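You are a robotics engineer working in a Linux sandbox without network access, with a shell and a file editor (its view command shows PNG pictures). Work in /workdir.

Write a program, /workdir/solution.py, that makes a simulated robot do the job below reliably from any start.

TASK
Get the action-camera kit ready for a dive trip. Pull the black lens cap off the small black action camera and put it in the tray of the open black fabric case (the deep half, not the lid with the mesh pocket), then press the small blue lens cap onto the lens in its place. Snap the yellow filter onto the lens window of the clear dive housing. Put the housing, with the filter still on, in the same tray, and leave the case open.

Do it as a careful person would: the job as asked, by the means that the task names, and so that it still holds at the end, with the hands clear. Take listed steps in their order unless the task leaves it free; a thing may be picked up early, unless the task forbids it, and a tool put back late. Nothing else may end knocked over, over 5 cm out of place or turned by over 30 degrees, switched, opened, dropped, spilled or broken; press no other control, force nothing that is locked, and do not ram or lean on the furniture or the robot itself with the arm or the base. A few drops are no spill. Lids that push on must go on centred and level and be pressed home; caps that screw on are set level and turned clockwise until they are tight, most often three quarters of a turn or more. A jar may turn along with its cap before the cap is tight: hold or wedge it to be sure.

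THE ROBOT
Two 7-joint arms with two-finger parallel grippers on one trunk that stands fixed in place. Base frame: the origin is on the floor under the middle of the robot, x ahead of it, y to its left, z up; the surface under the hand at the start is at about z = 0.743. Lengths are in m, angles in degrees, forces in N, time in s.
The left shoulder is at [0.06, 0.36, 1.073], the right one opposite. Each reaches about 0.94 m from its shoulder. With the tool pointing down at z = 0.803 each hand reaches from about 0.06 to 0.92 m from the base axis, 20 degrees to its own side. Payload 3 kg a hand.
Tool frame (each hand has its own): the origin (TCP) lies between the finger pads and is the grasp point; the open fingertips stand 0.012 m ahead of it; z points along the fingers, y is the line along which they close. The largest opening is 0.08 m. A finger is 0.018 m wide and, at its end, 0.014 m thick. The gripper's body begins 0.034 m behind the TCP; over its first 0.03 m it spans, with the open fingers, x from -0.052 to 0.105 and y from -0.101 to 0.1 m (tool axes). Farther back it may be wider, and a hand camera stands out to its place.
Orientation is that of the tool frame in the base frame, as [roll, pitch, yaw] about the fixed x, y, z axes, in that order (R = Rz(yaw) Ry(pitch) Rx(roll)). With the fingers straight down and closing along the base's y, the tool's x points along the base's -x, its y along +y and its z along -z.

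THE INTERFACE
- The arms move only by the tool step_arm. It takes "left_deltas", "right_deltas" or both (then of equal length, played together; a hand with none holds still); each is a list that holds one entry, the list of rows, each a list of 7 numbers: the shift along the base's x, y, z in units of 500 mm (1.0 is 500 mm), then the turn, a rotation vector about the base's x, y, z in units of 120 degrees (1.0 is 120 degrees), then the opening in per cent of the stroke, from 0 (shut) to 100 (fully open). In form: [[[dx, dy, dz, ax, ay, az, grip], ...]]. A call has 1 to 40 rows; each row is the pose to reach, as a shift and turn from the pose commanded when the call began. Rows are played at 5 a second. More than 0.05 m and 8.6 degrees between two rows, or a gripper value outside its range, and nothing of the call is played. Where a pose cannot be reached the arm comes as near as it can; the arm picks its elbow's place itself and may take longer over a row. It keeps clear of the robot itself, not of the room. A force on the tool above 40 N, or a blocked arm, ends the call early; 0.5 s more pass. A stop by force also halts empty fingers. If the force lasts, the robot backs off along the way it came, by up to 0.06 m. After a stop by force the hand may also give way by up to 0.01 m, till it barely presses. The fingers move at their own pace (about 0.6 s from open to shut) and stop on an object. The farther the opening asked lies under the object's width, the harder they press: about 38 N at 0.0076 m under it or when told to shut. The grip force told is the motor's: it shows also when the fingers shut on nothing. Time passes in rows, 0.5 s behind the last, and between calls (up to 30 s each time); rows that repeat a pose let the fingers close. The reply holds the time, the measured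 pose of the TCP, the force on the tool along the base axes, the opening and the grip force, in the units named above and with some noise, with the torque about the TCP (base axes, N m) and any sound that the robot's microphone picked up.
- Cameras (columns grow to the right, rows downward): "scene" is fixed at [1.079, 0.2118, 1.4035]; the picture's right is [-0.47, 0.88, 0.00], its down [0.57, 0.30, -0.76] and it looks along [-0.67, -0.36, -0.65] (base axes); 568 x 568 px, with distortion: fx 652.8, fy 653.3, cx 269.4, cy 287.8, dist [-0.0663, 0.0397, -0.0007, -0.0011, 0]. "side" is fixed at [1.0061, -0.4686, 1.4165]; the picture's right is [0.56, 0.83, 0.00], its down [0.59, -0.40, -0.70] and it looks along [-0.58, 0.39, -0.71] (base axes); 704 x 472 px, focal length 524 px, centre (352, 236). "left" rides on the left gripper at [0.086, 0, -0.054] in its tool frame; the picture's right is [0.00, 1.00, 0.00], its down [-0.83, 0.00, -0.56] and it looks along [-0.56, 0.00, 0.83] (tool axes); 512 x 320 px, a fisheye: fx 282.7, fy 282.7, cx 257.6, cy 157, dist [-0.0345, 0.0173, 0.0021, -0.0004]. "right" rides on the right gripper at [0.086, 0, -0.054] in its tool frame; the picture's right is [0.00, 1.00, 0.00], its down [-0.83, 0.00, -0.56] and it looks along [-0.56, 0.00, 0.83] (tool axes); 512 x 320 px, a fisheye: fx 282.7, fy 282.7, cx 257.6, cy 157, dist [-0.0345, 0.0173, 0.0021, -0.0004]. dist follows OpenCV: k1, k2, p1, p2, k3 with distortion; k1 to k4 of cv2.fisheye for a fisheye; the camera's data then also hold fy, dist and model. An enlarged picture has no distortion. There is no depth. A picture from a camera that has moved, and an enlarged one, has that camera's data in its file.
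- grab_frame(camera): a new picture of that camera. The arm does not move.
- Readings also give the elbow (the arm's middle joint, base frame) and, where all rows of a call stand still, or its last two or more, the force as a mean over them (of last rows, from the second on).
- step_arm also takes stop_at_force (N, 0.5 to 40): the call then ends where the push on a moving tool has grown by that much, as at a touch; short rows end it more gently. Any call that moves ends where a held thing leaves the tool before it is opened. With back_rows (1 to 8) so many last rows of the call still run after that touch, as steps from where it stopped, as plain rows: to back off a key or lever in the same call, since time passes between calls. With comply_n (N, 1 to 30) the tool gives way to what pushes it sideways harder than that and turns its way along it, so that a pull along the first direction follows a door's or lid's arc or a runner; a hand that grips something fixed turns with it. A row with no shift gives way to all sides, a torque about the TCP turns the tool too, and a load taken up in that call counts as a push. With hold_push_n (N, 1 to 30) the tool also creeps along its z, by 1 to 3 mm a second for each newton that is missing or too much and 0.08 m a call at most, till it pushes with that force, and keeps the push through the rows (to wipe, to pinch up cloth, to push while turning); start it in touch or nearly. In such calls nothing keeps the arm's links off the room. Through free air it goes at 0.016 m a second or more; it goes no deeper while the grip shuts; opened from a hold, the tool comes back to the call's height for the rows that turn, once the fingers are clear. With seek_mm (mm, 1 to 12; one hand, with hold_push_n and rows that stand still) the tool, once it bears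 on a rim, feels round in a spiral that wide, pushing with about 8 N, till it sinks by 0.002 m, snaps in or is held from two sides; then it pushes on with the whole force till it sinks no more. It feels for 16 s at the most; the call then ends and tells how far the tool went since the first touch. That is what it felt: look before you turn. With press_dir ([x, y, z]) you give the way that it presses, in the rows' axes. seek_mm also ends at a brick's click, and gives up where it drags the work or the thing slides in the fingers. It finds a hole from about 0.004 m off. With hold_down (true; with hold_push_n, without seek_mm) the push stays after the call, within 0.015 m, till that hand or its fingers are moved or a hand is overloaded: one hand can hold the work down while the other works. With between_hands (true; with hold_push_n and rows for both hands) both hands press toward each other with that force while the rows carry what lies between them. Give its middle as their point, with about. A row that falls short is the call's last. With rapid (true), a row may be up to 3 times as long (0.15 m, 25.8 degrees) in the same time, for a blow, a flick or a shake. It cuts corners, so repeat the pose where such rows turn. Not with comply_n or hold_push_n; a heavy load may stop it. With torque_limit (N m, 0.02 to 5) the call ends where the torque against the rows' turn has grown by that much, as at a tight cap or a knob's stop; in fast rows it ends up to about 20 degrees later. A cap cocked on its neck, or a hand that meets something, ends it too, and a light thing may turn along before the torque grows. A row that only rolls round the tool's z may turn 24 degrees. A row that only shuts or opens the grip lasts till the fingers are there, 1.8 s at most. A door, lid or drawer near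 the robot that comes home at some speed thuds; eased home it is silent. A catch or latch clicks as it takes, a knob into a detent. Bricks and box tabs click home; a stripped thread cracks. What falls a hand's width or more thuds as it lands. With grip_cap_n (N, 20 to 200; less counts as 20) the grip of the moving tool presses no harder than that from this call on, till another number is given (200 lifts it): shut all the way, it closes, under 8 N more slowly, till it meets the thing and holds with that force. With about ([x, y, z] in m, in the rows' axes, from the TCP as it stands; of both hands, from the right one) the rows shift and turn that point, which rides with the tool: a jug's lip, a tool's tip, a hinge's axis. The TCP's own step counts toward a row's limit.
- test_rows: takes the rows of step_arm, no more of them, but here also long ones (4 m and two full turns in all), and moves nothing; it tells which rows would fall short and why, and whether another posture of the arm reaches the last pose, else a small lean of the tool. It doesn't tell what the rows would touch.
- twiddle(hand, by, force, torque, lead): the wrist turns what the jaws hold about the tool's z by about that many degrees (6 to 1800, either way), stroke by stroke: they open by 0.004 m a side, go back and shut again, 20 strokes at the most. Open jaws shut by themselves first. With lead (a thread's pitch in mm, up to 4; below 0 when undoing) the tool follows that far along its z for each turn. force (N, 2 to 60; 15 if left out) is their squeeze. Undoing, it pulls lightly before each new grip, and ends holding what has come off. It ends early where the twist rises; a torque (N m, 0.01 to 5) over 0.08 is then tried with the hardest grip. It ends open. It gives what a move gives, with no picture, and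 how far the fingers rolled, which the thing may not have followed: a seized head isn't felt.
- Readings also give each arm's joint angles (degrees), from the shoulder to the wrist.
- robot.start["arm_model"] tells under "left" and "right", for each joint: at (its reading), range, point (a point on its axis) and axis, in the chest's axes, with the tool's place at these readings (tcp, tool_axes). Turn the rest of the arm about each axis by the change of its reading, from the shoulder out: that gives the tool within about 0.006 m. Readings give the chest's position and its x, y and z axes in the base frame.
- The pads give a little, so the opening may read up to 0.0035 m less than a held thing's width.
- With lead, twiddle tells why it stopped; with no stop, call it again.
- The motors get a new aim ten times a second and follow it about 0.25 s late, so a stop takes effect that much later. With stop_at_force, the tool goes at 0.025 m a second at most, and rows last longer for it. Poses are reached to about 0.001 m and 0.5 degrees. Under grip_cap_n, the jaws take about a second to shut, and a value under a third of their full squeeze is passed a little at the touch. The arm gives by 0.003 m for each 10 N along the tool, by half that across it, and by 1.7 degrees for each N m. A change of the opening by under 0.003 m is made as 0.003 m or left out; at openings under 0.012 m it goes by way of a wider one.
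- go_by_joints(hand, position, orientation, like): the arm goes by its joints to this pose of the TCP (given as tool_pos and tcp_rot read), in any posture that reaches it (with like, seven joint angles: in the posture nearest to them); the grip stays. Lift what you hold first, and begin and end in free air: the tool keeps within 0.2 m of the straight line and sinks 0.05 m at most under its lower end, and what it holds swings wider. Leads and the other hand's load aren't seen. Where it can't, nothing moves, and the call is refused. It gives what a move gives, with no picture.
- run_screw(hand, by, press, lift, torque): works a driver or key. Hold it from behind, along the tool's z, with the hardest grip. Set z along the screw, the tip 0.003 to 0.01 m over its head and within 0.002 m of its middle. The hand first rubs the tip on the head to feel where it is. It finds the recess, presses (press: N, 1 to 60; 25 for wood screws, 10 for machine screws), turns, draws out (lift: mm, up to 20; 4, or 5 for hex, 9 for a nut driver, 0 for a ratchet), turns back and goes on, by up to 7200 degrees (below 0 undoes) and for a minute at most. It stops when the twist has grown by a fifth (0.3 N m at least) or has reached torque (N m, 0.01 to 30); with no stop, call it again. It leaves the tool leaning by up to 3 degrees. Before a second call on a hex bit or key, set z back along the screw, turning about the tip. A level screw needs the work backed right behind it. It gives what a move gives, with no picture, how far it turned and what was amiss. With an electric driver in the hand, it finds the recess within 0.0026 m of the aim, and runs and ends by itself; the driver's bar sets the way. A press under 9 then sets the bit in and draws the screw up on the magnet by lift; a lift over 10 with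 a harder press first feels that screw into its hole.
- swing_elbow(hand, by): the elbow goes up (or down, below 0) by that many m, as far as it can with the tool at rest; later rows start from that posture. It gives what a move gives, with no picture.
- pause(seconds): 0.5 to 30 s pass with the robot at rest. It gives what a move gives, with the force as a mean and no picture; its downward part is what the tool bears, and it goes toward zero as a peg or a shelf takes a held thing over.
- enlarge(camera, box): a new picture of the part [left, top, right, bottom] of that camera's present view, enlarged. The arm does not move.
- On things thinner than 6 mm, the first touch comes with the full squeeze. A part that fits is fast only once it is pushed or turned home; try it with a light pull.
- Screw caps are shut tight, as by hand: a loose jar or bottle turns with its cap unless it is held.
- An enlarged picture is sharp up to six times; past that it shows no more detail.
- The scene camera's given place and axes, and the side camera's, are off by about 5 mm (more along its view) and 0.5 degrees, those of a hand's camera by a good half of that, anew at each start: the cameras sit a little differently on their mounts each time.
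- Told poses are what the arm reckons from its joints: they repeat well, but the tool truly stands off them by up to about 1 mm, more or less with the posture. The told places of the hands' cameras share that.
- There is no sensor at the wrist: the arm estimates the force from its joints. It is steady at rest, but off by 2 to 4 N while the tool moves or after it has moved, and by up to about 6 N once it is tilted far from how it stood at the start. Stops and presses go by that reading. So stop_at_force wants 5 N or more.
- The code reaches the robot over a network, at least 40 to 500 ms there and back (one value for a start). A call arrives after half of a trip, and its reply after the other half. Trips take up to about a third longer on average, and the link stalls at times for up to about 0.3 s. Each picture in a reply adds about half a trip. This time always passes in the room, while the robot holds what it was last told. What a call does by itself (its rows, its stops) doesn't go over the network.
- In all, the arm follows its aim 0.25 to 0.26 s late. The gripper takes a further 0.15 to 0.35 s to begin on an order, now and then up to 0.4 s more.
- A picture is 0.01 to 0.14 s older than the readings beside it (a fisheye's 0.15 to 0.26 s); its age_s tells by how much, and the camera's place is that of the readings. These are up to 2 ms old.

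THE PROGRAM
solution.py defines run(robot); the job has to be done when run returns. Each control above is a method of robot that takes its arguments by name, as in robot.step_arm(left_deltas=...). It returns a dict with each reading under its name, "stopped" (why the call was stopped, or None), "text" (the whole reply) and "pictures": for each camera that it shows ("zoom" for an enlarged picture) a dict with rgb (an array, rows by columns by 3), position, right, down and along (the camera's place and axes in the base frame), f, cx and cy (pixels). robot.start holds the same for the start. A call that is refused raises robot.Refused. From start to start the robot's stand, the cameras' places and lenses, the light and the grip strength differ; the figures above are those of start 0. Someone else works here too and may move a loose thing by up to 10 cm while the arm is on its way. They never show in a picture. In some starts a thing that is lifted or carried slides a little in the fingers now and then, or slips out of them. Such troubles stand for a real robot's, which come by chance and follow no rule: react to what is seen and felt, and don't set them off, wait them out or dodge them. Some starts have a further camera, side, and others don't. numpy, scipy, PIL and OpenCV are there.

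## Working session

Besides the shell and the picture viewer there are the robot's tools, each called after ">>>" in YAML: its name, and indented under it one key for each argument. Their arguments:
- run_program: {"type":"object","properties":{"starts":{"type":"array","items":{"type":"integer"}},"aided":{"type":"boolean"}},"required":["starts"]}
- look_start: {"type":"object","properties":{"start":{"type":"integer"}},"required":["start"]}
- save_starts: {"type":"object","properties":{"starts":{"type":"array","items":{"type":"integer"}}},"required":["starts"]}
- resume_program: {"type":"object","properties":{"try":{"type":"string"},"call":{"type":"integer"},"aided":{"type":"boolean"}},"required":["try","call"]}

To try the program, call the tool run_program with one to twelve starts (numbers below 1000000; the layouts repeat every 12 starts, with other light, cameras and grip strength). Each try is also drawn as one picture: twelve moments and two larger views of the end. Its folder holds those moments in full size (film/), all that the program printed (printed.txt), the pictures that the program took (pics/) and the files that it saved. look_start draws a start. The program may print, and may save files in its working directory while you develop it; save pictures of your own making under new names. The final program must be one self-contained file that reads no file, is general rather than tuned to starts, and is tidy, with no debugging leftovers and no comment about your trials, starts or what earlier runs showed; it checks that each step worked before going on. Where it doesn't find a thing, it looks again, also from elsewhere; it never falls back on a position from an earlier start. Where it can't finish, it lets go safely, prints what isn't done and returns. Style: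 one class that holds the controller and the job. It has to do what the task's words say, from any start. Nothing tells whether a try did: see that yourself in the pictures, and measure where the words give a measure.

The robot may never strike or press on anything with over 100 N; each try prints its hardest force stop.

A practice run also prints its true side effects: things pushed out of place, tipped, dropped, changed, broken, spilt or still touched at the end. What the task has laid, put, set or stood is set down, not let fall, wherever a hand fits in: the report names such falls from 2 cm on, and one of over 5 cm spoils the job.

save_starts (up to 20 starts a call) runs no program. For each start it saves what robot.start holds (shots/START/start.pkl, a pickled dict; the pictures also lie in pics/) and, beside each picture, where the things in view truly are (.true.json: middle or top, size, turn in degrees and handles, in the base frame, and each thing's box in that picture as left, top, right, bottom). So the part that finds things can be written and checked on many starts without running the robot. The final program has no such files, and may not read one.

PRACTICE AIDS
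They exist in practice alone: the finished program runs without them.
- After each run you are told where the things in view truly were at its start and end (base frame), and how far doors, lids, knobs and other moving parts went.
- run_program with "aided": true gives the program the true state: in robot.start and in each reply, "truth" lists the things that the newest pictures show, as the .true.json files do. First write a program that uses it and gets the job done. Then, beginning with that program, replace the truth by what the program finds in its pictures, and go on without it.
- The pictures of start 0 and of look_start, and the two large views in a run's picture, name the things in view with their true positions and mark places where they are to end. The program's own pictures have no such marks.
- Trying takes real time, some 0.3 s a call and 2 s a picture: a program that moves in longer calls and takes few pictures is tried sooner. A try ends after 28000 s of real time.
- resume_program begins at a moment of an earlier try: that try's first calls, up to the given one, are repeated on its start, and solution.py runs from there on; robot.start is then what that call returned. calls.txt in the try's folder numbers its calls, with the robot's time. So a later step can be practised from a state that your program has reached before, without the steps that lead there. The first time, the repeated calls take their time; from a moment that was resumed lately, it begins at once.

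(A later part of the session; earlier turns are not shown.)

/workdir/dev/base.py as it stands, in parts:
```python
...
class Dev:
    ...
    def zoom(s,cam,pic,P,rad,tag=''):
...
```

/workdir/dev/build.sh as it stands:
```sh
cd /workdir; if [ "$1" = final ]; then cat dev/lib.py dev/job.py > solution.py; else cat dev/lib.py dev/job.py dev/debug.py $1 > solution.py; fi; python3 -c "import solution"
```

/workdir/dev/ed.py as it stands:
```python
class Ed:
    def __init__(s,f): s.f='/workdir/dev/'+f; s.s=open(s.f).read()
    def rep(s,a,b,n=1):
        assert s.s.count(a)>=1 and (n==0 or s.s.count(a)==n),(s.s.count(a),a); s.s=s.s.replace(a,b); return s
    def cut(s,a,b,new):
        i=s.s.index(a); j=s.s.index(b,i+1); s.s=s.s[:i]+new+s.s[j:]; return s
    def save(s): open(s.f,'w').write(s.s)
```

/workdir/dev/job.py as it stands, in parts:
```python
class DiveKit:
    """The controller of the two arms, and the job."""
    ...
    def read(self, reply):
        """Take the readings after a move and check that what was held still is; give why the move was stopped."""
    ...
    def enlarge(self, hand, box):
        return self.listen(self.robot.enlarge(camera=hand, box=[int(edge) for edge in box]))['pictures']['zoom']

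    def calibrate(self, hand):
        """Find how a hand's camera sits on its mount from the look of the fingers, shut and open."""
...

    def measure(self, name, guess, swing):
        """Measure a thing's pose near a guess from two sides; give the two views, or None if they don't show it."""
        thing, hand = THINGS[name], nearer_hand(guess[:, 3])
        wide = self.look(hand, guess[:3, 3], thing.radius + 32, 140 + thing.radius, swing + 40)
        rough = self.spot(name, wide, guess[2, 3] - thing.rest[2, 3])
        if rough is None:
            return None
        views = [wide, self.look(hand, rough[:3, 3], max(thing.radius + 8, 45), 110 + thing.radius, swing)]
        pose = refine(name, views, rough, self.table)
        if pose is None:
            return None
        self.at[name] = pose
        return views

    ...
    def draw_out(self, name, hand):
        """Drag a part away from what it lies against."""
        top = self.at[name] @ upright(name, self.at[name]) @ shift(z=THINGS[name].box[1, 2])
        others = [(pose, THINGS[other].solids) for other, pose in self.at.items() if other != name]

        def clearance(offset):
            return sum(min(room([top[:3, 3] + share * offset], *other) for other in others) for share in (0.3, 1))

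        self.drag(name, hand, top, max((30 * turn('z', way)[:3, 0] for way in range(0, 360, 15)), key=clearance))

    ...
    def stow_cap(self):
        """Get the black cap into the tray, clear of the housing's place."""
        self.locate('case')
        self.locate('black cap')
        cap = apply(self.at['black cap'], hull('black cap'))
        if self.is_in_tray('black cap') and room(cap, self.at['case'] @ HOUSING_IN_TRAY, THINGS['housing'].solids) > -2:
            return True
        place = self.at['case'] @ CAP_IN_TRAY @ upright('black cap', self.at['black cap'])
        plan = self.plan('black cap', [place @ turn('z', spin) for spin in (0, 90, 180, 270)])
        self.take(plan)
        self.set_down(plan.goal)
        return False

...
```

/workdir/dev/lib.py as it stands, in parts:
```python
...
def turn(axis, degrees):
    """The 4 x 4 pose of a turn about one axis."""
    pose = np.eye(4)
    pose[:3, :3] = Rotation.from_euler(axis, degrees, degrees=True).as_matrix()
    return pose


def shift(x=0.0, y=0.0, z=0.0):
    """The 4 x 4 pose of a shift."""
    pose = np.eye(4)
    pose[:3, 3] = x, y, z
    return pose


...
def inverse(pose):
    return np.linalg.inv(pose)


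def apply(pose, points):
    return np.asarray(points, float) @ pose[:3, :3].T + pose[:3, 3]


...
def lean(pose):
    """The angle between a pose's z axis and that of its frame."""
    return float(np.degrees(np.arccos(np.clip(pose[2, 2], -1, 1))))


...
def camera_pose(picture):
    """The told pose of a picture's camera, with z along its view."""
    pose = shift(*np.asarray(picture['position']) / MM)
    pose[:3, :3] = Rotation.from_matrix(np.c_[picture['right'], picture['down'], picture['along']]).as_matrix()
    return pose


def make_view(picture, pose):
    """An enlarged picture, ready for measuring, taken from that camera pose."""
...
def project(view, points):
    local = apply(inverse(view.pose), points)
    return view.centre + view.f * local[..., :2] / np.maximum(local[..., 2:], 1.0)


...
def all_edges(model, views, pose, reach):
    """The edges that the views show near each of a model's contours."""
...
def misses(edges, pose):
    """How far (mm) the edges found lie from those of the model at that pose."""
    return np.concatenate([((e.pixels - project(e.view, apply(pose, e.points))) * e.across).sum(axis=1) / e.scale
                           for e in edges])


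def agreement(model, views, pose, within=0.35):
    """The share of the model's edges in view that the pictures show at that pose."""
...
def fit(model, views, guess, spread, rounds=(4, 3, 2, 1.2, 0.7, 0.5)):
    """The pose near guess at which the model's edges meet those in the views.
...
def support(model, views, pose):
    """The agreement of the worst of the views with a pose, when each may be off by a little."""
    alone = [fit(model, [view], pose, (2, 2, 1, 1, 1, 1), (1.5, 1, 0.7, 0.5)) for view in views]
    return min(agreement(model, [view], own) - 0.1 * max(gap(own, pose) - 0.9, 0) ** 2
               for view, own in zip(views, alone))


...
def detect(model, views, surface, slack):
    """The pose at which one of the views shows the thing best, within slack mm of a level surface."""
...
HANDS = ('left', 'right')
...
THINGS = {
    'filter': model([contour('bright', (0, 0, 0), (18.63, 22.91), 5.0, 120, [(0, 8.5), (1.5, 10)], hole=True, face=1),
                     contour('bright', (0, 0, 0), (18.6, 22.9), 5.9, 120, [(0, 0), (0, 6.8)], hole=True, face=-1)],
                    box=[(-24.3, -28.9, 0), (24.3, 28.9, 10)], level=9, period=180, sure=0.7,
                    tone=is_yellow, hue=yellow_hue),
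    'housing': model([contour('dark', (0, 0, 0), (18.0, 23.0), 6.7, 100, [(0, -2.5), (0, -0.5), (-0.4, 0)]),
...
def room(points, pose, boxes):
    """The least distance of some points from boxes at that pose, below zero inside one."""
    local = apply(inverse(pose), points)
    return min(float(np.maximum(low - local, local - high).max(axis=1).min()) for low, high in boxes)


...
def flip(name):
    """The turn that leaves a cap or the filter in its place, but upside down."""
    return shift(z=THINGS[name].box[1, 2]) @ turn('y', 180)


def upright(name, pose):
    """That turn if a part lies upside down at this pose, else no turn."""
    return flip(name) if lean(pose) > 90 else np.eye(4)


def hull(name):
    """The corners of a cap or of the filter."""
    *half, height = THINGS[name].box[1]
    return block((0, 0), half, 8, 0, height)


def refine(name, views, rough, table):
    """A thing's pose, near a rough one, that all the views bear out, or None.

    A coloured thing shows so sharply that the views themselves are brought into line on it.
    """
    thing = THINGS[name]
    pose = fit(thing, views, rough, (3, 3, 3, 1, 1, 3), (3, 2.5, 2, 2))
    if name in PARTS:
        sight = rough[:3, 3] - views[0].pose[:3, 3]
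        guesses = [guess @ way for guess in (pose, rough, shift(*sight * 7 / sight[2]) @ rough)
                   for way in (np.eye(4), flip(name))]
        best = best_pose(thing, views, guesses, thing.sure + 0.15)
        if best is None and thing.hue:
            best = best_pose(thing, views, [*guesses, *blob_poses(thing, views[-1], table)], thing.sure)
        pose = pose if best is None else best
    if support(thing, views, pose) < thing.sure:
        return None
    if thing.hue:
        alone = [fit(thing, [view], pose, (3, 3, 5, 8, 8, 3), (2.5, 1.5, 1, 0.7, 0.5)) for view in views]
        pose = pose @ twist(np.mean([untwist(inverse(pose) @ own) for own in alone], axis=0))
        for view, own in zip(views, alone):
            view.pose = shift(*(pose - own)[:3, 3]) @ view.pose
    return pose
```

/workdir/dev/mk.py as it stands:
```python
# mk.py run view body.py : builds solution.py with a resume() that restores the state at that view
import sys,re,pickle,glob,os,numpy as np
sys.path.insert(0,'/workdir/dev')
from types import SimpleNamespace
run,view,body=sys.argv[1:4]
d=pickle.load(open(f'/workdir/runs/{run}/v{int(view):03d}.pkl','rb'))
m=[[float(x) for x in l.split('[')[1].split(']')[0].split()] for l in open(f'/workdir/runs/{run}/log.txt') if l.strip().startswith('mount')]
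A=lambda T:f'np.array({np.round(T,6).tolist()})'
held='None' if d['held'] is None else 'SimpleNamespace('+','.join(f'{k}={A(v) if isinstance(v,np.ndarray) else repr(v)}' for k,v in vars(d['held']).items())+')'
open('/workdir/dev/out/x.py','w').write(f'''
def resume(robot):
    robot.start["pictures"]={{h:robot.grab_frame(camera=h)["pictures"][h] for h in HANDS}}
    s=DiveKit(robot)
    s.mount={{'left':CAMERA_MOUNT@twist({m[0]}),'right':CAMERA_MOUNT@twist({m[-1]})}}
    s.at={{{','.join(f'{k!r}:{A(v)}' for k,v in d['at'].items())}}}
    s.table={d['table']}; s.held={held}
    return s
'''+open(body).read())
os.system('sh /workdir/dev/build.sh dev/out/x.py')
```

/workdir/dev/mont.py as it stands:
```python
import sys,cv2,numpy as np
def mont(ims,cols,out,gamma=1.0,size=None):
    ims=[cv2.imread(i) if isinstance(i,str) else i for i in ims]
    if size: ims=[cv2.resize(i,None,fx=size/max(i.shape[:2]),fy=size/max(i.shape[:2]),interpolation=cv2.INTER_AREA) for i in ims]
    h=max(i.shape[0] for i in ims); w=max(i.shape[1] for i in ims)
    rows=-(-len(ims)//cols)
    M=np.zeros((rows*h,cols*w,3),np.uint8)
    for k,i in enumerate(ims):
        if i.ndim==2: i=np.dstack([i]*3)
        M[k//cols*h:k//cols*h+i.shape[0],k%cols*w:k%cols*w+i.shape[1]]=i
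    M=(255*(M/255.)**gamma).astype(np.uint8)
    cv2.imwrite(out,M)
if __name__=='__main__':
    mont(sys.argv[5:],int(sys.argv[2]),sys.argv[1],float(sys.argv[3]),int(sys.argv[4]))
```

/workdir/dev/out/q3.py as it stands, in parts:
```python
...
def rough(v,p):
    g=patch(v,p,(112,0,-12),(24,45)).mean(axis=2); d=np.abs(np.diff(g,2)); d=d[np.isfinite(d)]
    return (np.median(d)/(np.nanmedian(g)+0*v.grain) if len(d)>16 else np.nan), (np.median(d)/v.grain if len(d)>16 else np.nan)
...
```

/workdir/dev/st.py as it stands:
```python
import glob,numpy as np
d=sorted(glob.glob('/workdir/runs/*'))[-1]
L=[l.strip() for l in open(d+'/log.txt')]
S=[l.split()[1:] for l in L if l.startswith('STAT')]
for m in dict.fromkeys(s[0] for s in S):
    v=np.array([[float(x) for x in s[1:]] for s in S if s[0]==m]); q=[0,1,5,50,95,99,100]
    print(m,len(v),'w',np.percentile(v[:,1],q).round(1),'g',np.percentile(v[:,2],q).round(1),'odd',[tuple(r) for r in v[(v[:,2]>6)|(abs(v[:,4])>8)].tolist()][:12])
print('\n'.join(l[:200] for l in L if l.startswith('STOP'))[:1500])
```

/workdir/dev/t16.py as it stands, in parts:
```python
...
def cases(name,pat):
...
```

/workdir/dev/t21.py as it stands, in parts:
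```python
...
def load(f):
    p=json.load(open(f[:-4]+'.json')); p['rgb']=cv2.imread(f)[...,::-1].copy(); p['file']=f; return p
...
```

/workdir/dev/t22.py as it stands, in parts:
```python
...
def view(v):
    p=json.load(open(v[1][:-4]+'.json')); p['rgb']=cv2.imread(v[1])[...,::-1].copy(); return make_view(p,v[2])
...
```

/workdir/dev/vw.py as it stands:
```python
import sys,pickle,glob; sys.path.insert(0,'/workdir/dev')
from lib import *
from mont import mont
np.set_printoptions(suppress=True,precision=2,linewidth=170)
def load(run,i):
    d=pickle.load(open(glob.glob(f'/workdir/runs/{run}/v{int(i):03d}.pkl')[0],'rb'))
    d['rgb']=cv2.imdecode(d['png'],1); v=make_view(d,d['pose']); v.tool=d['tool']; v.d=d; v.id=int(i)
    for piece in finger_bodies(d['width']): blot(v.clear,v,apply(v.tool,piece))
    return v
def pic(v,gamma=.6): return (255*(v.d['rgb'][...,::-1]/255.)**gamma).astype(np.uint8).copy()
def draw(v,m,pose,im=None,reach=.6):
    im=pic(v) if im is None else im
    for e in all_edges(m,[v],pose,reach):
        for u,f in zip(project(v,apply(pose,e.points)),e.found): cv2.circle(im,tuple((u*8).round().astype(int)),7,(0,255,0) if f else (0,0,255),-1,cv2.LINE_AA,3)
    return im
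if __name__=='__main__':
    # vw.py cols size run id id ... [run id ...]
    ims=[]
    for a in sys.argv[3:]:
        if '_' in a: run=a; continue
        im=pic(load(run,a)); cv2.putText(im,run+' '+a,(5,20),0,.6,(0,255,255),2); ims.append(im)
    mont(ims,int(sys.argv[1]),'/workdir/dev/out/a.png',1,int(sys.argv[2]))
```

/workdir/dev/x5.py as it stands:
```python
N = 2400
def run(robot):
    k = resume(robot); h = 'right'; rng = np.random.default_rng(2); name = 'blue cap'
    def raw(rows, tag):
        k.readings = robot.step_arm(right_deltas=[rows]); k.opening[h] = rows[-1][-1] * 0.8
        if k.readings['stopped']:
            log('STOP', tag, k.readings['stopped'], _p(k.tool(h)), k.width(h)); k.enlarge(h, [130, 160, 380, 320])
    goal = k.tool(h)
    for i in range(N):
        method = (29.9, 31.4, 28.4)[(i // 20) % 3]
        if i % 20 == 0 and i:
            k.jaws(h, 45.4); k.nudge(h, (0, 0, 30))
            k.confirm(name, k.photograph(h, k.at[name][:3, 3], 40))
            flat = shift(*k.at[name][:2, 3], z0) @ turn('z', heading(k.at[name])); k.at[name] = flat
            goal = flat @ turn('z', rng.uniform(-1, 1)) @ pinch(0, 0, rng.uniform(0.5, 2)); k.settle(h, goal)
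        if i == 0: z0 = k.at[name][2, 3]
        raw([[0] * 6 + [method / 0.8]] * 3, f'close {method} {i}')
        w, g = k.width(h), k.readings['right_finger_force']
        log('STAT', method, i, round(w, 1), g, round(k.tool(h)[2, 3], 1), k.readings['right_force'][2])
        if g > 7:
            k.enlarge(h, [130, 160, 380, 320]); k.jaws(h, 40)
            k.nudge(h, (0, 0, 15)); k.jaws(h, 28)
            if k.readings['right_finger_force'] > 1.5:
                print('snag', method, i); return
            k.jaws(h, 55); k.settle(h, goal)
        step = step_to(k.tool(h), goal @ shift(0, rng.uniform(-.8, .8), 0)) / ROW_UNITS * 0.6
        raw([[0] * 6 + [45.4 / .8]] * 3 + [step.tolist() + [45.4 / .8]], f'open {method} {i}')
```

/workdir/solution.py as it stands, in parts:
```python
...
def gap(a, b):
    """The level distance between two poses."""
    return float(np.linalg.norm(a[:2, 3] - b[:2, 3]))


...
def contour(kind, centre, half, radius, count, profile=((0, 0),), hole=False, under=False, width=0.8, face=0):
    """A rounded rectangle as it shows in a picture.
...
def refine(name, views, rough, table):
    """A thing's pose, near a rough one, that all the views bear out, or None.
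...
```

```bash
cd /workdir && python3 - <<'EOF'
s=open('dev/x5.py').read()
s=s.replace("def raw(rows, tag):","def raw(rows, tag, **o):").replace("right_deltas=[rows])","right_deltas=[rows], **o)")
s=s.replace("method = (29.9, 31.4, 28.4)[(i // 20) % 3]","method = 29.9")
s=s.replace("f'close {method} {i}')","f'close {method} {i}', grip_cap_n=20)")
s=s.replace("; k.enlarge(h, [130, 160, 380, 320])\n    goal","\n    goal")
s=s.replace("N = 2400","N = 1600")
open('dev/x6.py','w').write(s)
EOF
cat >> dev/st.py <<'EOF'
EOF
python3 - <<'EOF'
s=open('/workdir/dev/st.py').read().split("print('\\n'")[0]
s+='''import re,collections
c=collections.Counter((l.split()[1],l.split()[2],'left' if 'left the tool' in l else (re.findall(r'at (\\d+) N',l) or [l[20:90]])[0]) for l in L if l.startswith('STOP')); print(dict(c))
'''
open('/workdir/dev/st.py','w').write(s)
EOF
python3 dev/mk.py 036_start854326 24 dev/x6.py
```

```text
(no output)
```

>>> resume_program:
  try: "035_start854326"
  call: 107

```text
start 854326: the program ran to its end; ended at 2718 s after 1315 calls; force stops 2, the hardest at 40 N; side effects: spare cap is still touched; picture: runs/048_start854326/film.png
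truly, at the start (base frame, m): action camera middle [0.639, -0.112, 0.747], turned -86.0 degrees; clear dive housing middle [0.584, 0.081, 0.753], turned -83.0 degrees; black storage case tray top [0.756, -0.013, 0.735], turned -73.0 degrees; yellow dive filter middle [0.565, 0.22, 0.735], turned -83.0 degrees; blue storage case zip middle [0.702, 0.375, 0.756], slid to 0.104 (shut 0.104, open 0.0); housing latch middle [0.587, 0.124, 0.743], turned to -0.0 degrees (shut 0.0, open 80.0); blue storage case lid middle [0.765, 0.43, 0.789], turned to -0.0 degrees (shut 0.0, open 180.0); housing record button middle [0.621, 0.103, 0.746], slid to -0.0 (shut 0.0, open 0.003); housing thumb screw middle [0.552, 0.092, 0.746], turned to 0.0 degrees (shut 0.0, open 180.0); housing back door middle [0.592, 0.082, 0.732], turned to -0.0 degrees (shut 0.0, open 150.0); housing buckle middle [0.545, 0.066, 0.746], turned to 0.0 degrees (shut 0.0, open -50.0); blue storage case middle [0.764, 0.43, 0.748], turned -87.0 degrees; clear cloth sleeve middle [0.772, 0.158, 0.731]; grey lens cloth middle [0.772, 0.153, 0.731], its own corners [[0.714, 0.216, 0.731], [0.724, 0.082, 0.734], [0.83, 0.09, 0.732], [0.82, 0.224, 0.731]], 100% lying open; camera power button middle [0.65, -0.133, 0.758], slid to -0.0 (shut 0.0, open 0.001); black lens cap middle [0.63, -0.098, 0.761], turned -86.0 degrees
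truly, at the end (base frame, m): action camera middle [0.639, -0.113, 0.747], turned -86.0 degrees; clear dive housing middle [0.584, 0.081, 0.753], turned -83.0 degrees; black storage case tray top [0.756, -0.013, 0.735], turned -73.0 degrees; blue lens cap middle [0.526, -0.005, 0.752], turned -79.0 degrees; housing buckle middle [0.545, 0.066, 0.746], turned to 0.0 degrees (shut 0.0, open -50.0); housing thumb screw middle [0.552, 0.092, 0.746], turned to 0.0 degrees (shut 0.0, open 180.0); housing back door middle [0.592, 0.082, 0.732], turned to -0.0 degrees (shut 0.0, open 150.0); housing latch middle [0.587, 0.124, 0.743], turned to -0.0 degrees (shut 0.0, open 80.0); housing record button middle [0.621, 0.103, 0.746], slid to -0.0 (shut 0.0, open 0.003); camera record button middle [0.616, -0.132, 0.743], slid to -0.0 (shut 0.0, open 0.001); black storage case zip middle [0.681, 0.018, 0.757], slid to 0.0 (shut 0.104, open 0.0); tilting camera mount middle [0.671, -0.11, 0.746], turned -86.0 degrees; camera power button middle [0.65, -0.133, 0.758], slid to -0.0 (shut 0.0, open 0.001); camera battery door middle [0.641, -0.147, 0.744], turned to 0.2 degrees (shut 0.0, open 90.0); battery door slide lock middle [0.651, -0.146, 0.756], slid to -0.0 (shut 0.0, open 0.005); mount buckle middle [0.686, -0.111, 0.748], turned to 0.1 degrees (shut 0.0, open 50.0)
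truly, parts that move: blue storage case zip slides from 104 (shut) to 0 (open) mm: 104 at the start, 104 to 104 on the way, 104 at the end; housing latch turns from 0 (shut) to 80 (open) degrees: -0 at the start, -0 to -0 on the way, -0 at the end; blue storage case lid turns from 0 (shut) to 180 (open) degrees: -0 at the start, -0 to -0 on the way, -0 at the end; housing record button slides from 0 (shut) to 3 (open) mm: -0 at the start, -0 to -0 on the way, -0 at the end; housing thumb screw turns from 0 (shut) to 180 (open) degrees: 0 at the start, 0 to 0 on the way, 0 at the end; housing back door turns from 0 (shut) to 150 (open) degrees: -0 at the start, -0 to -0 on the way, -0 at the end; housing buckle turns from 0 (shut) to -50 (open) degrees: 0 at the start, 0 to 0 on the way, 0 at the end; camera power button slides from 0 (shut) to 1 (open) mm: -0 at the start, -0 to -0 on the way, -0 at the end
snag 29.9 583
```

```bash
cd /workdir && sh dev/build.sh final; python3 dev/st.py; sed 's#\[-1\]#[-14]#' dev/st.py | sed "s#d=sorted.*#d='/workdir/runs/046_start854326'#" | python3 - | tail -1
```

```text
29.9 584 w [28.2 28.2 28.4 28.7 29.6 29.9 32.5] g [ 2.   2.3  2.6  3.3  3.9  4.1 14.4] odd [(583.0, 32.5, 14.4, 744.1, 3.3)]
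{('close', '29.9', '40'): 2}
{('close', '31.4', 'left'): 3, ('close', '28.4', 'left'): 10, ('close', '29.9', 'left'): 1, ('close', '31.4', '40'): 1, ('close', '28.4', '40'): 1}
```

```bash
cd /workdir && python3 - <<'EOF'
import numpy as np
rng=np.random.default_rng(2); B={}
for i in range(600):
    if i%20==0 and i: B[i]=(round(rng.uniform(-1,1),2),round(rng.uniform(.5,2),2))
    rng.uniform(-.8,.8)
print({k:v for k,v in B.items()})
EOF
for r in 046 048; do grep "STOP.*passed" runs/${r}_start854326/log.txt | awk '{print $3,$4}' | tr '\n' ';'; echo; grep -E "confirm|STAT|stop_at_force" runs/${r}_start854326/log.txt | tail -14 | cut -c1-170 | grep -v "STAT .* 57"; done
```

```text
{20: (-0.31, 1.27), 40: (0.66, 1.25), 60: (-0.96, 1.75), 80: (-0.98, 1.74), 100: (0.13, 1.66), 120: (0.95, 1.41), 140: (0.28, 1.04), 160: (0.9, 0.73), 180: (-0.92, 1.55), 200: (-0.66, 0.73), 220: (0.32, 1.9), 240: (0.48, 0.77), 260: (-0.78, 1.14), 280: (-0.04, 1.49), 300: (0.32, 1.77), 320: (0.24, 0.7), 340: (-0.59, 0.83), 360: (0.83, 1.1), 380: (0.25, 0.89), 400: (0.49, 1.16), 420: (0.22, 1.76), 440: (0.86, 1.43), 460: (0.35, 0.92), 480: (0.68, 1.54), 500: (0.87, 1.71), 520: (0.39, 0.65), 540: (0.52, 0.92), 560: (-0.91, 1.68), 580: (-0.02, 1.52)}
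31.4 201;28.4 281;
confirm blue cap 28 True (523.36 -4.95 730.86 | h11.92 t-0.00,0.01) d [ 2.2  0.8  0.   0.   0.  -1.1] agree 1.00
  #200 t2530 r [  2.2   1.8 -30.7  -0.3  -0.1  -0.3] stop_at_force -> (523.60 -4.60 744.20 | h11.80 t-0.10,-0.10) F [-1.0, -0.6, 3.1] w45.7/45 g 0.0 
STAT 28.4 580 27.0 4.1 744.0 3.5
STAT 28.4 581 28.9 3.4 744.0 2.8
STAT 28.4 582 28.7 3.1 744.1 2.5
STAT 28.4 583 28.2 3.7 744.9 2.6
STAT 28.4 584 29.1 2.8 743.8 2.5
STAT 28.4 585 28.7 3.2 744.2 1.3
STAT 28.4 586 28.1 4.1 744.5 2.0
STAT 28.4 587 28.9 3.5 744.3 1.6
STAT 28.4 588 28.2 3.8 744.5 2.2
STAT 28.4 589 29.1 3.1 744.6 2.3
STAT 28.4 590 31.8 22.4 744.2 1.7
29.9 118;29.9 140;
confirm blue cap 28 True (526.50 -5.80 730.92 | h13.13 t-0.00,0.00) d [ 1.2  0.5  0.1  0.  -0.  -0.8] agree 1.00
  #141 t2698 r [  0.9   0.4 -29.5   0.2  -0.1   0. ] stop_at_force -> (526.00 -6.40 744.50 | h13.10 t-0.20,-0.00) F [0.0, 0.8, 4.3] w45.6/45 g 0.1 
STAT 29.9 580 28.9 3.4 744.9 5.2
STAT 29.9 581 28.4 4.2 744.5 2.8
STAT 29.9 582 29.2 2.8 744.1 4.0
STAT 29.9 583 32.5 14.4 744.1 3.3
```

```bash
cd /workdir && python3 - <<'EOF'
import sys,glob,cv2,numpy as np; sys.path.insert(0,'dev')
from mont import mont
ims=[]
for r in ('046','048'):
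    fs=sorted(glob.glob(f'runs/{r}_start854326/pics/*zoom.png'),key=lambda f:int(f.split('/')[-1].split('_')[0]))
    ims+=[cv2.imread(fs[-1])]
mont(ims,2,'dev/out/c.png',1,420)
EOF
```

```text
(no output)
```

View /workdir/dev/out/c.png

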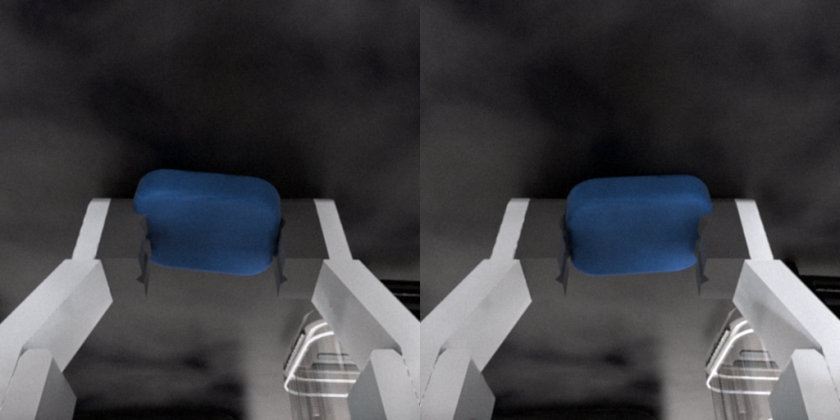

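```bash
cd /workdir; awk '/#90 /,/#135 /' runs/047_start2002/log.txt | grep -E "black cap|support|!!|is_in_tray|#11[3-9]|plan ns" | cut -c1-215 | head -30
```

```text
      support 0.70
  > locate black cap
    > measure black cap (734.71 -49.29 746.84 | h107.48 t0.38,-1.18) 100
      detect black cap [17] (735.68 -50.48 748.83 | h107.64 t0.03,-0.05) [0.79] 0.2s
      fit black cap [17, 18] (735.08 -49.97 747.40 | h107.74 t0.13,-0.03) d [ 0.66  0.42 -1.43  0.02 -0.1   0.1 ] agree [0.77, 0.54]
      best black cap [17, 18] None 
      support 0.57
    > measure black cap (734.71 -49.29 746.84 | h107.48 t0.38,-1.18) 0
      detect black cap [19] (739.44 -47.61 741.93 | h16.88 t0.08,-0.01) [0.72] 0.3s
      fit black cap [19, 20] (739.28 -47.75 742.01 | h17.15 t0.08,-0.04) d [-0.19 -0.08  0.09 -0.03 -0.    0.28] agree [0.75, 0.7]
      best black cap [19, 20] None 
      support 0.70
  > is_in_tray black cap
  < is_in_tray True
  > plan black cap [(734.84 -48.54 745.06 | h17.28 t1.12,0.57),(734.84 -48.54 745.06 | h107.27 t0.57,-1.12),(734.84 -48.54 745.06 | h-162.72 t-1.12,-0.57),(734.84 -48.54 745.06 | h-72.73 t-0.57,1.12)]
  < plan ns(name=black cap,hand=right,grasp=(-0.00 0.00 13.00 | h-0.00 t-0.00,0.00),goal=(734.84 -48.54 745.06 | h17.28 t1.12,0.57))
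  > take ns(name=black cap,hand=right,grasp=(-0.00 0.00 13.00 | h-0.00 t-0.00,0.00),goal=(734.84 -48.54 745.06 | h17.28 t1.12,0.57))
    #113 t196 r [ -0.1   0.7 -41.8   0.3  -0.   -0. ] -> (739.10 -47.90 799.80 | h17.10 t-0.30,0.00) F [-0.3, -0.4, 0.5] w41.5/41 g 0.0 
    #114 view 21 right
    confirm black cap 21 False (739.28 -47.75 742.01 | h17.15 t0.08,-0.04) d [ 0.  0.  0.  0.  0. -0.] agree 0.44
      #115 t199 r [  0.2   0.2 -44.8  -0.1   0.2   0.1] stop_at_force -> (740.40 -47.30 758.40 | h17.10 t-0.10,-0.00) F [-0.1, -1.5, 7.7] w41.5/41 g 0.0 
      #116 t200 r [-0.9 -0.4 -2.7 -0.   0.   0. ] -> (740.40 -47.30 758.40 | h17.10 t-0.20,-0.10) F [1.2, 0.1, 10.1] w41.5/41 g 0.0 
      #117 t201 r [-0.9 -0.4 -2.7  0.   0.   0. ] -> (740.40 -47.30 758.30 | h17.10 t-0.20,-0.10) F [0.5, -1.8, 15.3] w41.5/41 g 0.1 
      !! RuntimeError something is in the right hand's way
    !! RuntimeError something is in the right hand's way
  !! RuntimeError something is in the right hand's way
      #118 t202 r [ 0.  0. 83.  0.  0.  0.] -> (737.70 -48.30 831.80 | h17.10 t0.10,-0.30) F [1.2, -0.2, -0.7] w41.5/41 g 0.1 
      #119 t203 r [ 2.7  1.   9.5  0.3 -0.2  0. ] -> (740.40 -47.20 842.00 | h17.10 t-0.30,-0.00) F [0.8, 1.0, 0.1] w41.5/41 g 0.1 
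      support 0.71
  > locate black cap
```

```bash
cd /workdir && python3 - <<'EOF'
import glob,re
for d in sorted(glob.glob('runs/0[2-4]*')):
    try: L=[l.strip() for l in open(d+'/log.txt')]
    except: continue
    ev=[]
    for i,l in enumerate(L):
        m=re.match(r'fit black cap \[(\d+), \d+\] \(([-\d.]+) ([-\d.]+) ([-\d.]+)',l)
        if m:
            s=next((x for x in L[i+1:i+4] if x.startswith('support')),None)
            if s: ev.append((int(m[1]),[round(float(x)) for x in m.groups()[1:]],float(s.split()[1])))
    for j,e in enumerate(ev):
        if e[2]<0.63: print(d[5:],e,'next',next((x for x in ev[j+1:] if x[2]>.6),None))
EOF
cd dev; cat > t24.py <<'EOF'
from t21 import *
d='/workdir/runs/035_start480006'
fs=sorted(glob.glob(d+'/pics/*zoom.png'),key=lambda f:int(f.split('/')[-1].split('_')[0])); P=[load(f) for f in fs]
k=DiveKit(SimpleNamespace(start=pickle.load(open('/workdir/shots/0/start.pkl','rb'))))
it=iter(P); k.jaws=lambda *a:None; k.enlarge=lambda *a:next(it); [k.calibrate(h) for h in HANDS]
T=THINGS['black cap']; table=[r for r in pickle.load(open('out/traycap.pkl','rb')) if '480006' in r['run']][0]['table']
for h in HANDS:
    V=lambda i:make_view(P[i],camera_pose(P[i])@inverse(k.told_mount[h])@k.mount[h])
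    vs=[V(30),V(31)]; rough=detect(T,vs[:1],table+30,12)
    if rough is not None:
        p=fit(T,vs,rough,(3,3,3,1,1,3),(3,2.5,2,2)); print(h,rough[:3,3].round(),agreement(T,vs[:1],rough),support(T,vs,p))
EOF
python3 t24.py
```

```text
026_start14 (23, [640, -106, 751], 0.12) next (45, [950, -291, 746], 0.67)
026_start14 (33, [615, 52, 753], 0.35) next (45, [950, -291, 746], 0.67)
026_start14 (38, [618, 42, 737], 0.43) next (45, [950, -291, 746], 0.67)
026_start14 (40, [612, 44, 745], 0.42) next (45, [950, -291, 746], 0.67)
026_start14 (69, [949, -289, 741], 0.5) next (78, [950, -292, 746], 0.62)
026_start14 (78, [950, -292, 746], 0.62) next None
026_start15 (32, [710, -180, 772], 0.43) next (34, [720, -214, 741], 0.87)
028_start16 (19, [693, -42, 746], 0.49) next (24, [690, -41, 745], 0.94)
028_start16 (22, [692, -43, 744], 0.52) next (24, [690, -41, 745], 0.94)
028_start16 (39, [692, -43, 744], 0.5) next (41, [691, -41, 744], 0.93)
029_start16 (2, [692, -43, 748], 0.46) next (7, [692, -41, 742], 0.87)
030_start20 (17, [770, -15, 738], 0.6) next (24, [756, -19, 738], 0.73)
030_start21 (17, [730, -202, 744], 0.62) next (23, [768, -141, 745], 0.98)
030_start21 (41, [730, -201, 746], 0.54) next (43, [723, -201, 744], 0.76)
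031_start18 (30, [594, -50, 758], 0.41) next (37, [594, -198, 730], 0.87)
031_start18 (32, [608, -64, 745], 0.27) next (37, [594, -198, 730], 0.87)
031_start26 (23, [762, -66, 748], 0.53) next (26, [758, -68, 747], 0.81)
032_start32 (12, [654, -58, 780], 0.58) next (14, [656, -62, 774], 0.7)
032_start32 (20, [655, -55, 776], 0.41) next (26, [659, -55, 769], 0.64)
032_start32 (22, [662, -53, 765], 0.56) next (26, [659, -55, 769], 0.64)
045_start999983 (17, [794, -24, 743], 0.61) next None
047_start2002 (17, [735, -50, 747], 0.57) next (19, [739, -48, 742], 0.7)
047_start2002 (24, [726, -43, 735], 0.4) next (28, [739, -47, 742], 0.68)
047_start2002 (26, [736, -50, 744], 0.52) next (28, [739, -47, 742], 0.68)
left [607. -70. 753.] 0.8 0.5529411764705883
right [614. -62. 752.] 0.74 0.68
```

```bash
cd /workdir/dev
cat > t25.py <<'EOF'
from vw import *
from mont import mont
T=THINGS['black cap']; ims=[]
for run,ids,g in (('047_start2002',(17,18,19,20,24,25,26,27),shift(735.08,-49.97,747.4)@turn('z',107.74)),):
    for i in ids:
        v=load(run,i); p=fit(T,[v],g,(2,2,1,1,1,1),(1.5,1,.7,.5))
        c=project(v,apply(p,[(0,0,4)]))[0].astype(int)
        im=cv2.cvtColor(np.clip(v.grey*5,0,255).astype(np.uint8),cv2.COLOR_GRAY2BGR)
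        E=all_edges(T,[v],p,.525); ok=np.concatenate([e.found for e in E])&(np.abs(misses(E,p))<.35)
        for q,o in zip(project(v,apply(p,E[0].points)),ok): cv2.circle(im,tuple(q.round().astype(int).tolist()),1,(0,255,0) if o else (0,0,255),-1)
        im=cv2.getRectSubPix(im,(260,260),tuple(map(float,c))); cv2.putText(im,f'{i} {ok.mean():.2f}',(5,20),0,.7,(0,255,255),2); ims.append(im)
mont(ims,4,'out/c.png',1,260)
EOF
python3 t25.py
```

```text
(no output)
```

View /workdir/dev/out/c.png

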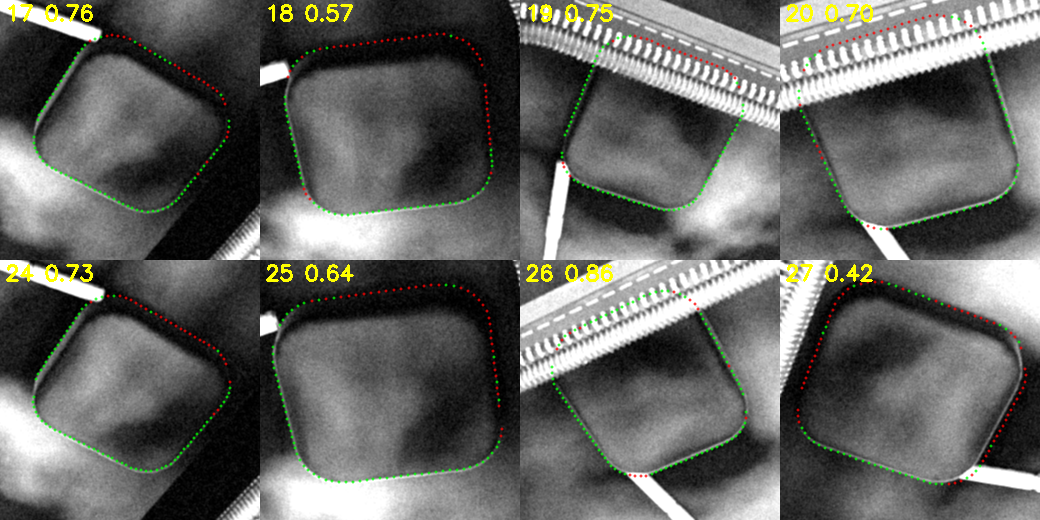

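```bash
cd /workdir/dev && cat > t26.py <<'EOF'
# replays spot+refine for every logged black-cap pair with a model variant
import os; os.environ['OMP_NUM_THREADS']='1'
import sys,pickle; from t16 import cases; from vw import *
import solution
from multiprocessing import Pool
T=THINGS['black cap']; base=[p for p in T.parts if p.face<=0]
VAR={'old':base,'any':base+[contour('any',(0,0,0),(15.6,17.15),7.4,100,[(0,6.6)],face=1)],'cur':T.parts}
def one(c):
    cv2.setNumThreads(1)
    run,a,b,rough,old=c; out={}
    for k in sys.argv[1:]:
        T.parts=VAR[k]; views=[load(run,a),load(run,b)]; table=views[0].d['table']
        r=detect(T,views[:1],views[0].d['at']['black cap'][2,3] if 'black cap' in views[0].d['at'] and gap(views[0].d['at']['black cap'],rough)<60 else table,9)
        if r is None: r=detect(T,views[:1],table+30,12)
        p=None if r is None else refine('black cap',views,r,table)
        out[k]=None if p is None else (p,support(T,views,p),p[2,3]-table)
    return run,a,b,out
if __name__=='__main__':
    C=cases('black cap','02[6-9]*')+cases('black cap','03[0-2]*')+cases('black cap','04[57]*')
    with Pool(2) as pool: R=pool.map(one,C,1)
    pickle.dump(R,open('out/blackcmp.pkl','wb')); print(len(R))
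EOF
time timeout 570 python3 t26.py old any
```

```text
134
real	1m49.889s
user	3m35.532s
sys	0m0.798s
```

```bash
cd /workdir/dev && cat > t27.py <<'EOF'
import sys,pickle; from vw import *
R=pickle.load(open('out/blackcmp.pkl','rb')); A,B=sys.argv[1:3]
f=lambda o:'None' if o is None else f'z{o[2]:.0f} L{lean(o[0]):.0f} s{o[1]:.2f}'
for k in (A,B):
    for nm,t in (('up',lambda p:lean(p)<90),('down',lambda p:lean(p)>90)):
        s=[o[k][1] for *_,o in R if o[k] and t(o[k][0])]; print(k,nm,len(s),np.percentile(s,[0,5,25,50,75]).round(2))
for run,a,b,o in R:
    x,y=o[A],o[B]
    if (x is None)!=(y is None) or (x and (abs(lean(x[0])-lean(y[0]))>10 or np.linalg.norm((x[0]-y[0])[:3,3])>2.5)): print(run[1:3]+'/'+run[9:],a,f(x),'->',f(y))
EOF
python3 t27.py old any
```

```text
old up 100 [0.6  0.65 0.75 0.82 0.88]
old down 13 [0.75 0.79 0.84 0.85 0.88]
any up 100 [0.62 0.66 0.77 0.81 0.85]
any down 12 [0.75 0.79 0.84 0.85 0.89]
26/12 28 z6 L0 s0.63 -> None
26/14 45 z-5 L0 s0.67 -> None
26/14 50 z-5 L0 s0.66 -> None
26/14 60 z-3 L0 s0.68 -> None
26/14 69 z-2 L0 s0.67 -> z-2 L0 s0.61
26/14 78 None -> z-2 L0 s0.61
26/15 15 z8 L179 s0.83 -> z2 L1 s0.88
26/15 34 None -> z7 L1 s0.90
28/16 22 None -> z-0 L0 s0.83
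28/16 39 None -> z-1 L0 s0.86
30/20 17 z7 L0 s0.60 -> z7 L0 s0.78
30/21 17 z5 L0 s0.62 -> None
30/21 29 z4 L0 s0.67 -> None
30/21 41 None -> z-0 L0 s0.65
30/22 17 z-1 L0 s0.74 -> z5 L1 s0.89
32/32 14 z34 L0 s0.70 -> None
32/32 26 z29 L0 s0.64 -> None
47/2002 17 None -> z5 L0 s0.67
47/2002 24 None -> z6 L1 s0.68
47/2002 28 z0 L0 s0.68 -> z5 L0 s0.85
```

```bash
cd /workdir/dev && cat > t28.py <<'EOF'
import sys,pickle; from vw import *
R=pickle.load(open('out/blackcmp.pkl','rb')); T=THINGS['black cap']; D={'up':[],'down':[]}
for run,a,b,o in R:
    if o['old'] and o['any'] and abs(lean(o['old'][0])-lean(o['any'][0]))<5 and o['old'][1]>.7:
        for i in (a,b):
            v=load(run,i); D['up' if lean(o['old'][0])<90 else 'down'].append((v,fit(T,[v],o['old'][0],(2,2,1,1,1,1),(1.5,1,.7,.5))))
D['up']=D['up'][::2]; print(len(D['up']),len(D['down']))
for kind in ('any','bright'):
    for z in (6.0,6.4,6.8,7.2):
        row=[]
        for inset in (0,.3,.6,.9,1.3):
            M=SimpleNamespace(parts=[contour(kind,(0,0,0),(16.05-inset,17.6-inset),7.8-inset,100,[(0,z)])],cover=None)
            u=[agreement(M,[v],p) for v,p in D['up']]; d=[agreement(M,[v],p@flip('black cap')) for v,p in D['down']]
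            row.append(f'{inset}: {np.mean(u):.2f}/{np.percentile(u,5):.2f} ({np.mean(d):.2f})')
        print(kind,z,'  '.join(row))
EOF
OMP_NUM_THREADS=1 python3 t28.py
```

```text
80 24
any 6.0 0: 0.81/0.66 (0.71)  0.3: 0.68/0.58 (0.39)  0.6: 0.47/0.21 (0.35)  0.9: 0.64/0.40 (0.48)  1.3: 0.48/0.35 (0.45)
any 6.4 0: 0.77/0.61 (0.76)  0.3: 0.70/0.59 (0.69)  0.6: 0.68/0.45 (0.37)  0.9: 0.64/0.35 (0.25)  1.3: 0.52/0.38 (0.35)
any 6.8 0: 0.58/0.39 (0.74)  0.3: 0.74/0.61 (0.83)  0.6: 0.80/0.64 (0.53)  0.9: 0.72/0.50 (0.07)  1.3: 0.49/0.35 (0.11)
any 7.2 0: 0.44/0.22 (0.72)  0.3: 0.69/0.52 (0.83)  0.6: 0.84/0.71 (0.67)  0.9: 0.75/0.55 (0.15)  1.3: 0.46/0.33 (0.05)
bright 6.0 0: 0.15/0.00 (0.10)  0.3: 0.18/0.01 (0.04)  0.6: 0.40/0.18 (0.25)  0.9: 0.62/0.35 (0.27)  1.3: 0.46/0.26 (0.20)
bright 6.4 0: 0.27/0.00 (0.12)  0.3: 0.21/0.03 (0.19)  0.6: 0.39/0.19 (0.27)  0.9: 0.59/0.34 (0.23)  1.3: 0.50/0.35 (0.10)
bright 6.8 0: 0.30/0.01 (0.14)  0.3: 0.33/0.07 (0.30)  0.6: 0.40/0.18 (0.27)  0.9: 0.53/0.34 (0.05)  1.3: 0.47/0.30 (0.04)
bright 7.2 0: 0.28/0.06 (0.31)  0.3: 0.43/0.09 (0.34)  0.6: 0.48/0.20 (0.21)  0.9: 0.45/0.31 (0.02)  1.3: 0.42/0.26 (0.04)
```

```bash
cd /workdir/dev && sed -i "s/(15.6,17.15),7.4,100,\[(0,6.6)\]/(15.3,16.85),7.05,100,[(0,6.95)]/" t26.py && timeout 570 python3 t26.py old any && python3 t27.py old any
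```

```text
134
old up 100 [0.6  0.65 0.75 0.82 0.88]
old down 13 [0.75 0.79 0.84 0.85 0.88]
any up 95 [0.61 0.69 0.78 0.82 0.86]
any down 11 [0.83 0.83 0.84 0.86 0.87]
26/12 23 z13 L179 s0.88 -> z6 L0 s0.69
26/12 28 z6 L0 s0.63 -> z13 L179 s0.86
26/14 23 None -> z22 L1 s0.61
26/14 45 z-5 L0 s0.67 -> None
26/14 50 z-5 L0 s0.66 -> None
26/14 54 z-2 L0 s0.68 -> None
26/14 60 z-3 L0 s0.68 -> None
26/14 65 z-1 L0 s0.67 -> None
26/14 69 z-2 L0 s0.67 -> None
26/15 34 None -> z8 L0 s0.81
28/16 22 None -> z-0 L0 s0.83
28/16 39 None -> z-1 L0 s0.85
28/17 17 z14 L179 s0.85 -> None
29/16 25 z3 L1 s0.76 -> None
30/20 17 z7 L0 s0.60 -> None
30/21 17 z5 L0 s0.62 -> z-0 L1 s0.69
30/21 29 z4 L0 s0.67 -> z2 L1 s0.67
30/21 41 None -> z-0 L0 s0.69
32/17 37 z14 L180 s0.90 -> None
32/29 11 z2 L0 s0.95 -> z9 L180 s0.86
32/32 14 z34 L0 s0.70 -> None
32/32 26 z29 L0 s0.64 -> None
32/32 38 z13 L180 s0.75 -> None
45/106 11 z-2 L0 s0.80 -> z0 L0 s0.73
45/999983 17 z4 L0 s0.61 -> None
47/2002 17 None -> z6 L0 s0.69
47/2002 24 None -> z6 L0 s0.69
47/2002 28 z0 L0 s0.68 -> z5 L0 s0.81
```

```bash
cd /workdir/dev && grep -n "def refine" lib.py job.py; python3 - <<'EOF'
from ed import Ed
import subprocess
f='lib.py' if 'def refine' in open('lib.py').read() else 'job.py'
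Ed(f).rep('''    """A thing's pose, near a rough one, that all the views bear out, or None.
''','''    """A thing's pose near a rough one, and the share of its edges that all the views show there.
''').rep('''    if support(thing, views, pose) < thing.sure:
        return None
    if thing.hue:
''','''    share = support(thing, views, pose)
    if thing.hue:
''').rep('''            view.pose = shift(*(pose - own)[:3, 3]) @ view.pose
    return pose
''','''            view.pose = shift(*(pose - own)[:3, 3]) @ view.pose
    return pose, share
''').save()
Ed('job.py').rep('''    def measure(self, name, guess, swing):
''','''    def is_credible(self, name, pose, share):
        """Tell whether a thing lies at a pose at which that share of its edges shows.

        The black cap is faint on black, so fewer will do where it was left. What looks like it
        inside the clear housing is not the cap.
        """
        if name != 'black cap':
            return share > THINGS[name].sure
        top = self.top(name, pose)[:3, 3]
        if 'housing' in self.at and room([top], self.at['housing'], THINGS['housing'].solids[:2]) < 0:
            return False
        return share > THINGS[name].sure - 0.12 * (gap(pose, self.at[name]) < 3)

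    def measure(self, name, guess, swing):
''').rep('''        pose = refine(name, views, rough, self.table)
        if pose is None:
''','''        pose, share = refine(name, views, rough, self.table)
        if not self.is_credible(name, pose, share):
''').rep("top = self.top(name, pose)[:3, 3]","top = upper_face(name, pose)[:3, 3]").rep(
"        top = self.at[name] @ upright(name, self.at[name]) @ shift(z=THINGS[name].box[1, 2])\n","        top = upper_face(name, self.at[name])\n").rep(
"THINGS['housing'].solids) > -2:","THINGS['housing'].solids) > -4:").save()
f='lib.py' if 'def hull' in open('lib.py').read() else 'job.py'
Ed(f).rep('''def hull(name):
''','''def upper_face(name, pose):
    """The pose of whichever face of a part lies on top."""
    return pose @ upright(name, pose) @ shift(z=THINGS[name].box[1, 2])


def hull(name):
''').save()
EOF
cd /workdir; diff <(cat dev/out/lib_v5.py dev/out/job_v5.py) <(cat dev/lib.py dev/job.py) | grep -c '^[<>]'; sh dev/build.sh; cat dev/drop.py; grep -n -E "^> stow_cap|^< stow_cap" -A3 runs/047_start2002/log.txt | grep -E "#|stow" | cut -c1-60 | head -12
```

```text
lib.py:640:def refine(name, views, rough, table):
33
# dev only: lets go of things at random moments of a carry, to exercise the recovery
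_rng = [None]; _dropped = {}
def _step(s, **o):
    k = s.k; h = k.held
    if _rng[0] is None: _rng[0] = np.random.default_rng(int(abs(s.r.start['left_tool_pos'][0]) * 1e4) + SEED)
    key = h and h.name + ('+' if h.hang else '')
    if h and h.hand + '_deltas' in o and _dropped.get(key, 0) < DROPS.get(key, 0) and lean(k.tool(h.hand)) > 140 and k.tool(h.hand)[2, 3] < k.table + 110:
        rows = o[h.hand + '_deltas'][0]; last = np.zeros(3)
        for i, row in enumerate(rows):
            d = np.array(row[:3]) * 500 - last; last = np.array(row[:3]) * 500
            if last[2] < 60 and _rng[0].random() < np.linalg.norm(d * [1, 1, .4]) / 130 + .004:
                for r in rows[i:]: r[6] = (h.width + 4) / .8
                if len(rows) < 38: rows += [rows[-1]] * 2
                k.opening[h.hand] = h.width + 4; _dropped[key] = _dropped.get(key, 0) + 1; log('NOTE drop', key); break
    return s.r.step_arm(**o)
_R.step_arm = _step
SEED = 1; DROPS = {'black cap': 2, 'blue cap': 2, 'filter': 2, 'filter+': 2}
95:> stow_cap
98-      #69 t128 l [ 0.   0.  54.8  0.   0.  -0. ] -> (624.
152:< stow_cap False
153:> stow_cap
156-      #99 t173 r [ 0.   0.  51.7 -0.  -0.  -0. ] -> (734
203:> stow_cap
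206-      #118 t202 r [ 0.  0. 83.  0.  0.  0.] -> (737.70 -
249:< stow_cap True
```

```bash
cd /workdir/dev && sed -i 's/^from multiprocessing/from solution import DiveKit\nfrom multiprocessing/' t29.py && timeout 500 python3 t29.py 2>&1 | tail -24
```

```text
26/14:33 s0.35 new=False room-13 gap97.2 z6
26/14:38 s0.43 new=False room2 gap86.6 z-9
26/14:40 s0.42 new=False room-5 gap91.0 z-2
26/14:69 s0.50 new=True room343 gap2.8 z-6
28/16:39 s0.49 new=True room100 gap2.6 z-0
31/18:30 s0.41 new=False room5 gap202.9 z30
31/18:32 s0.27 new=False room-8 gap183.1 z17
47/2002:17 s0.58 new=True room108 gap0.8 z6
```

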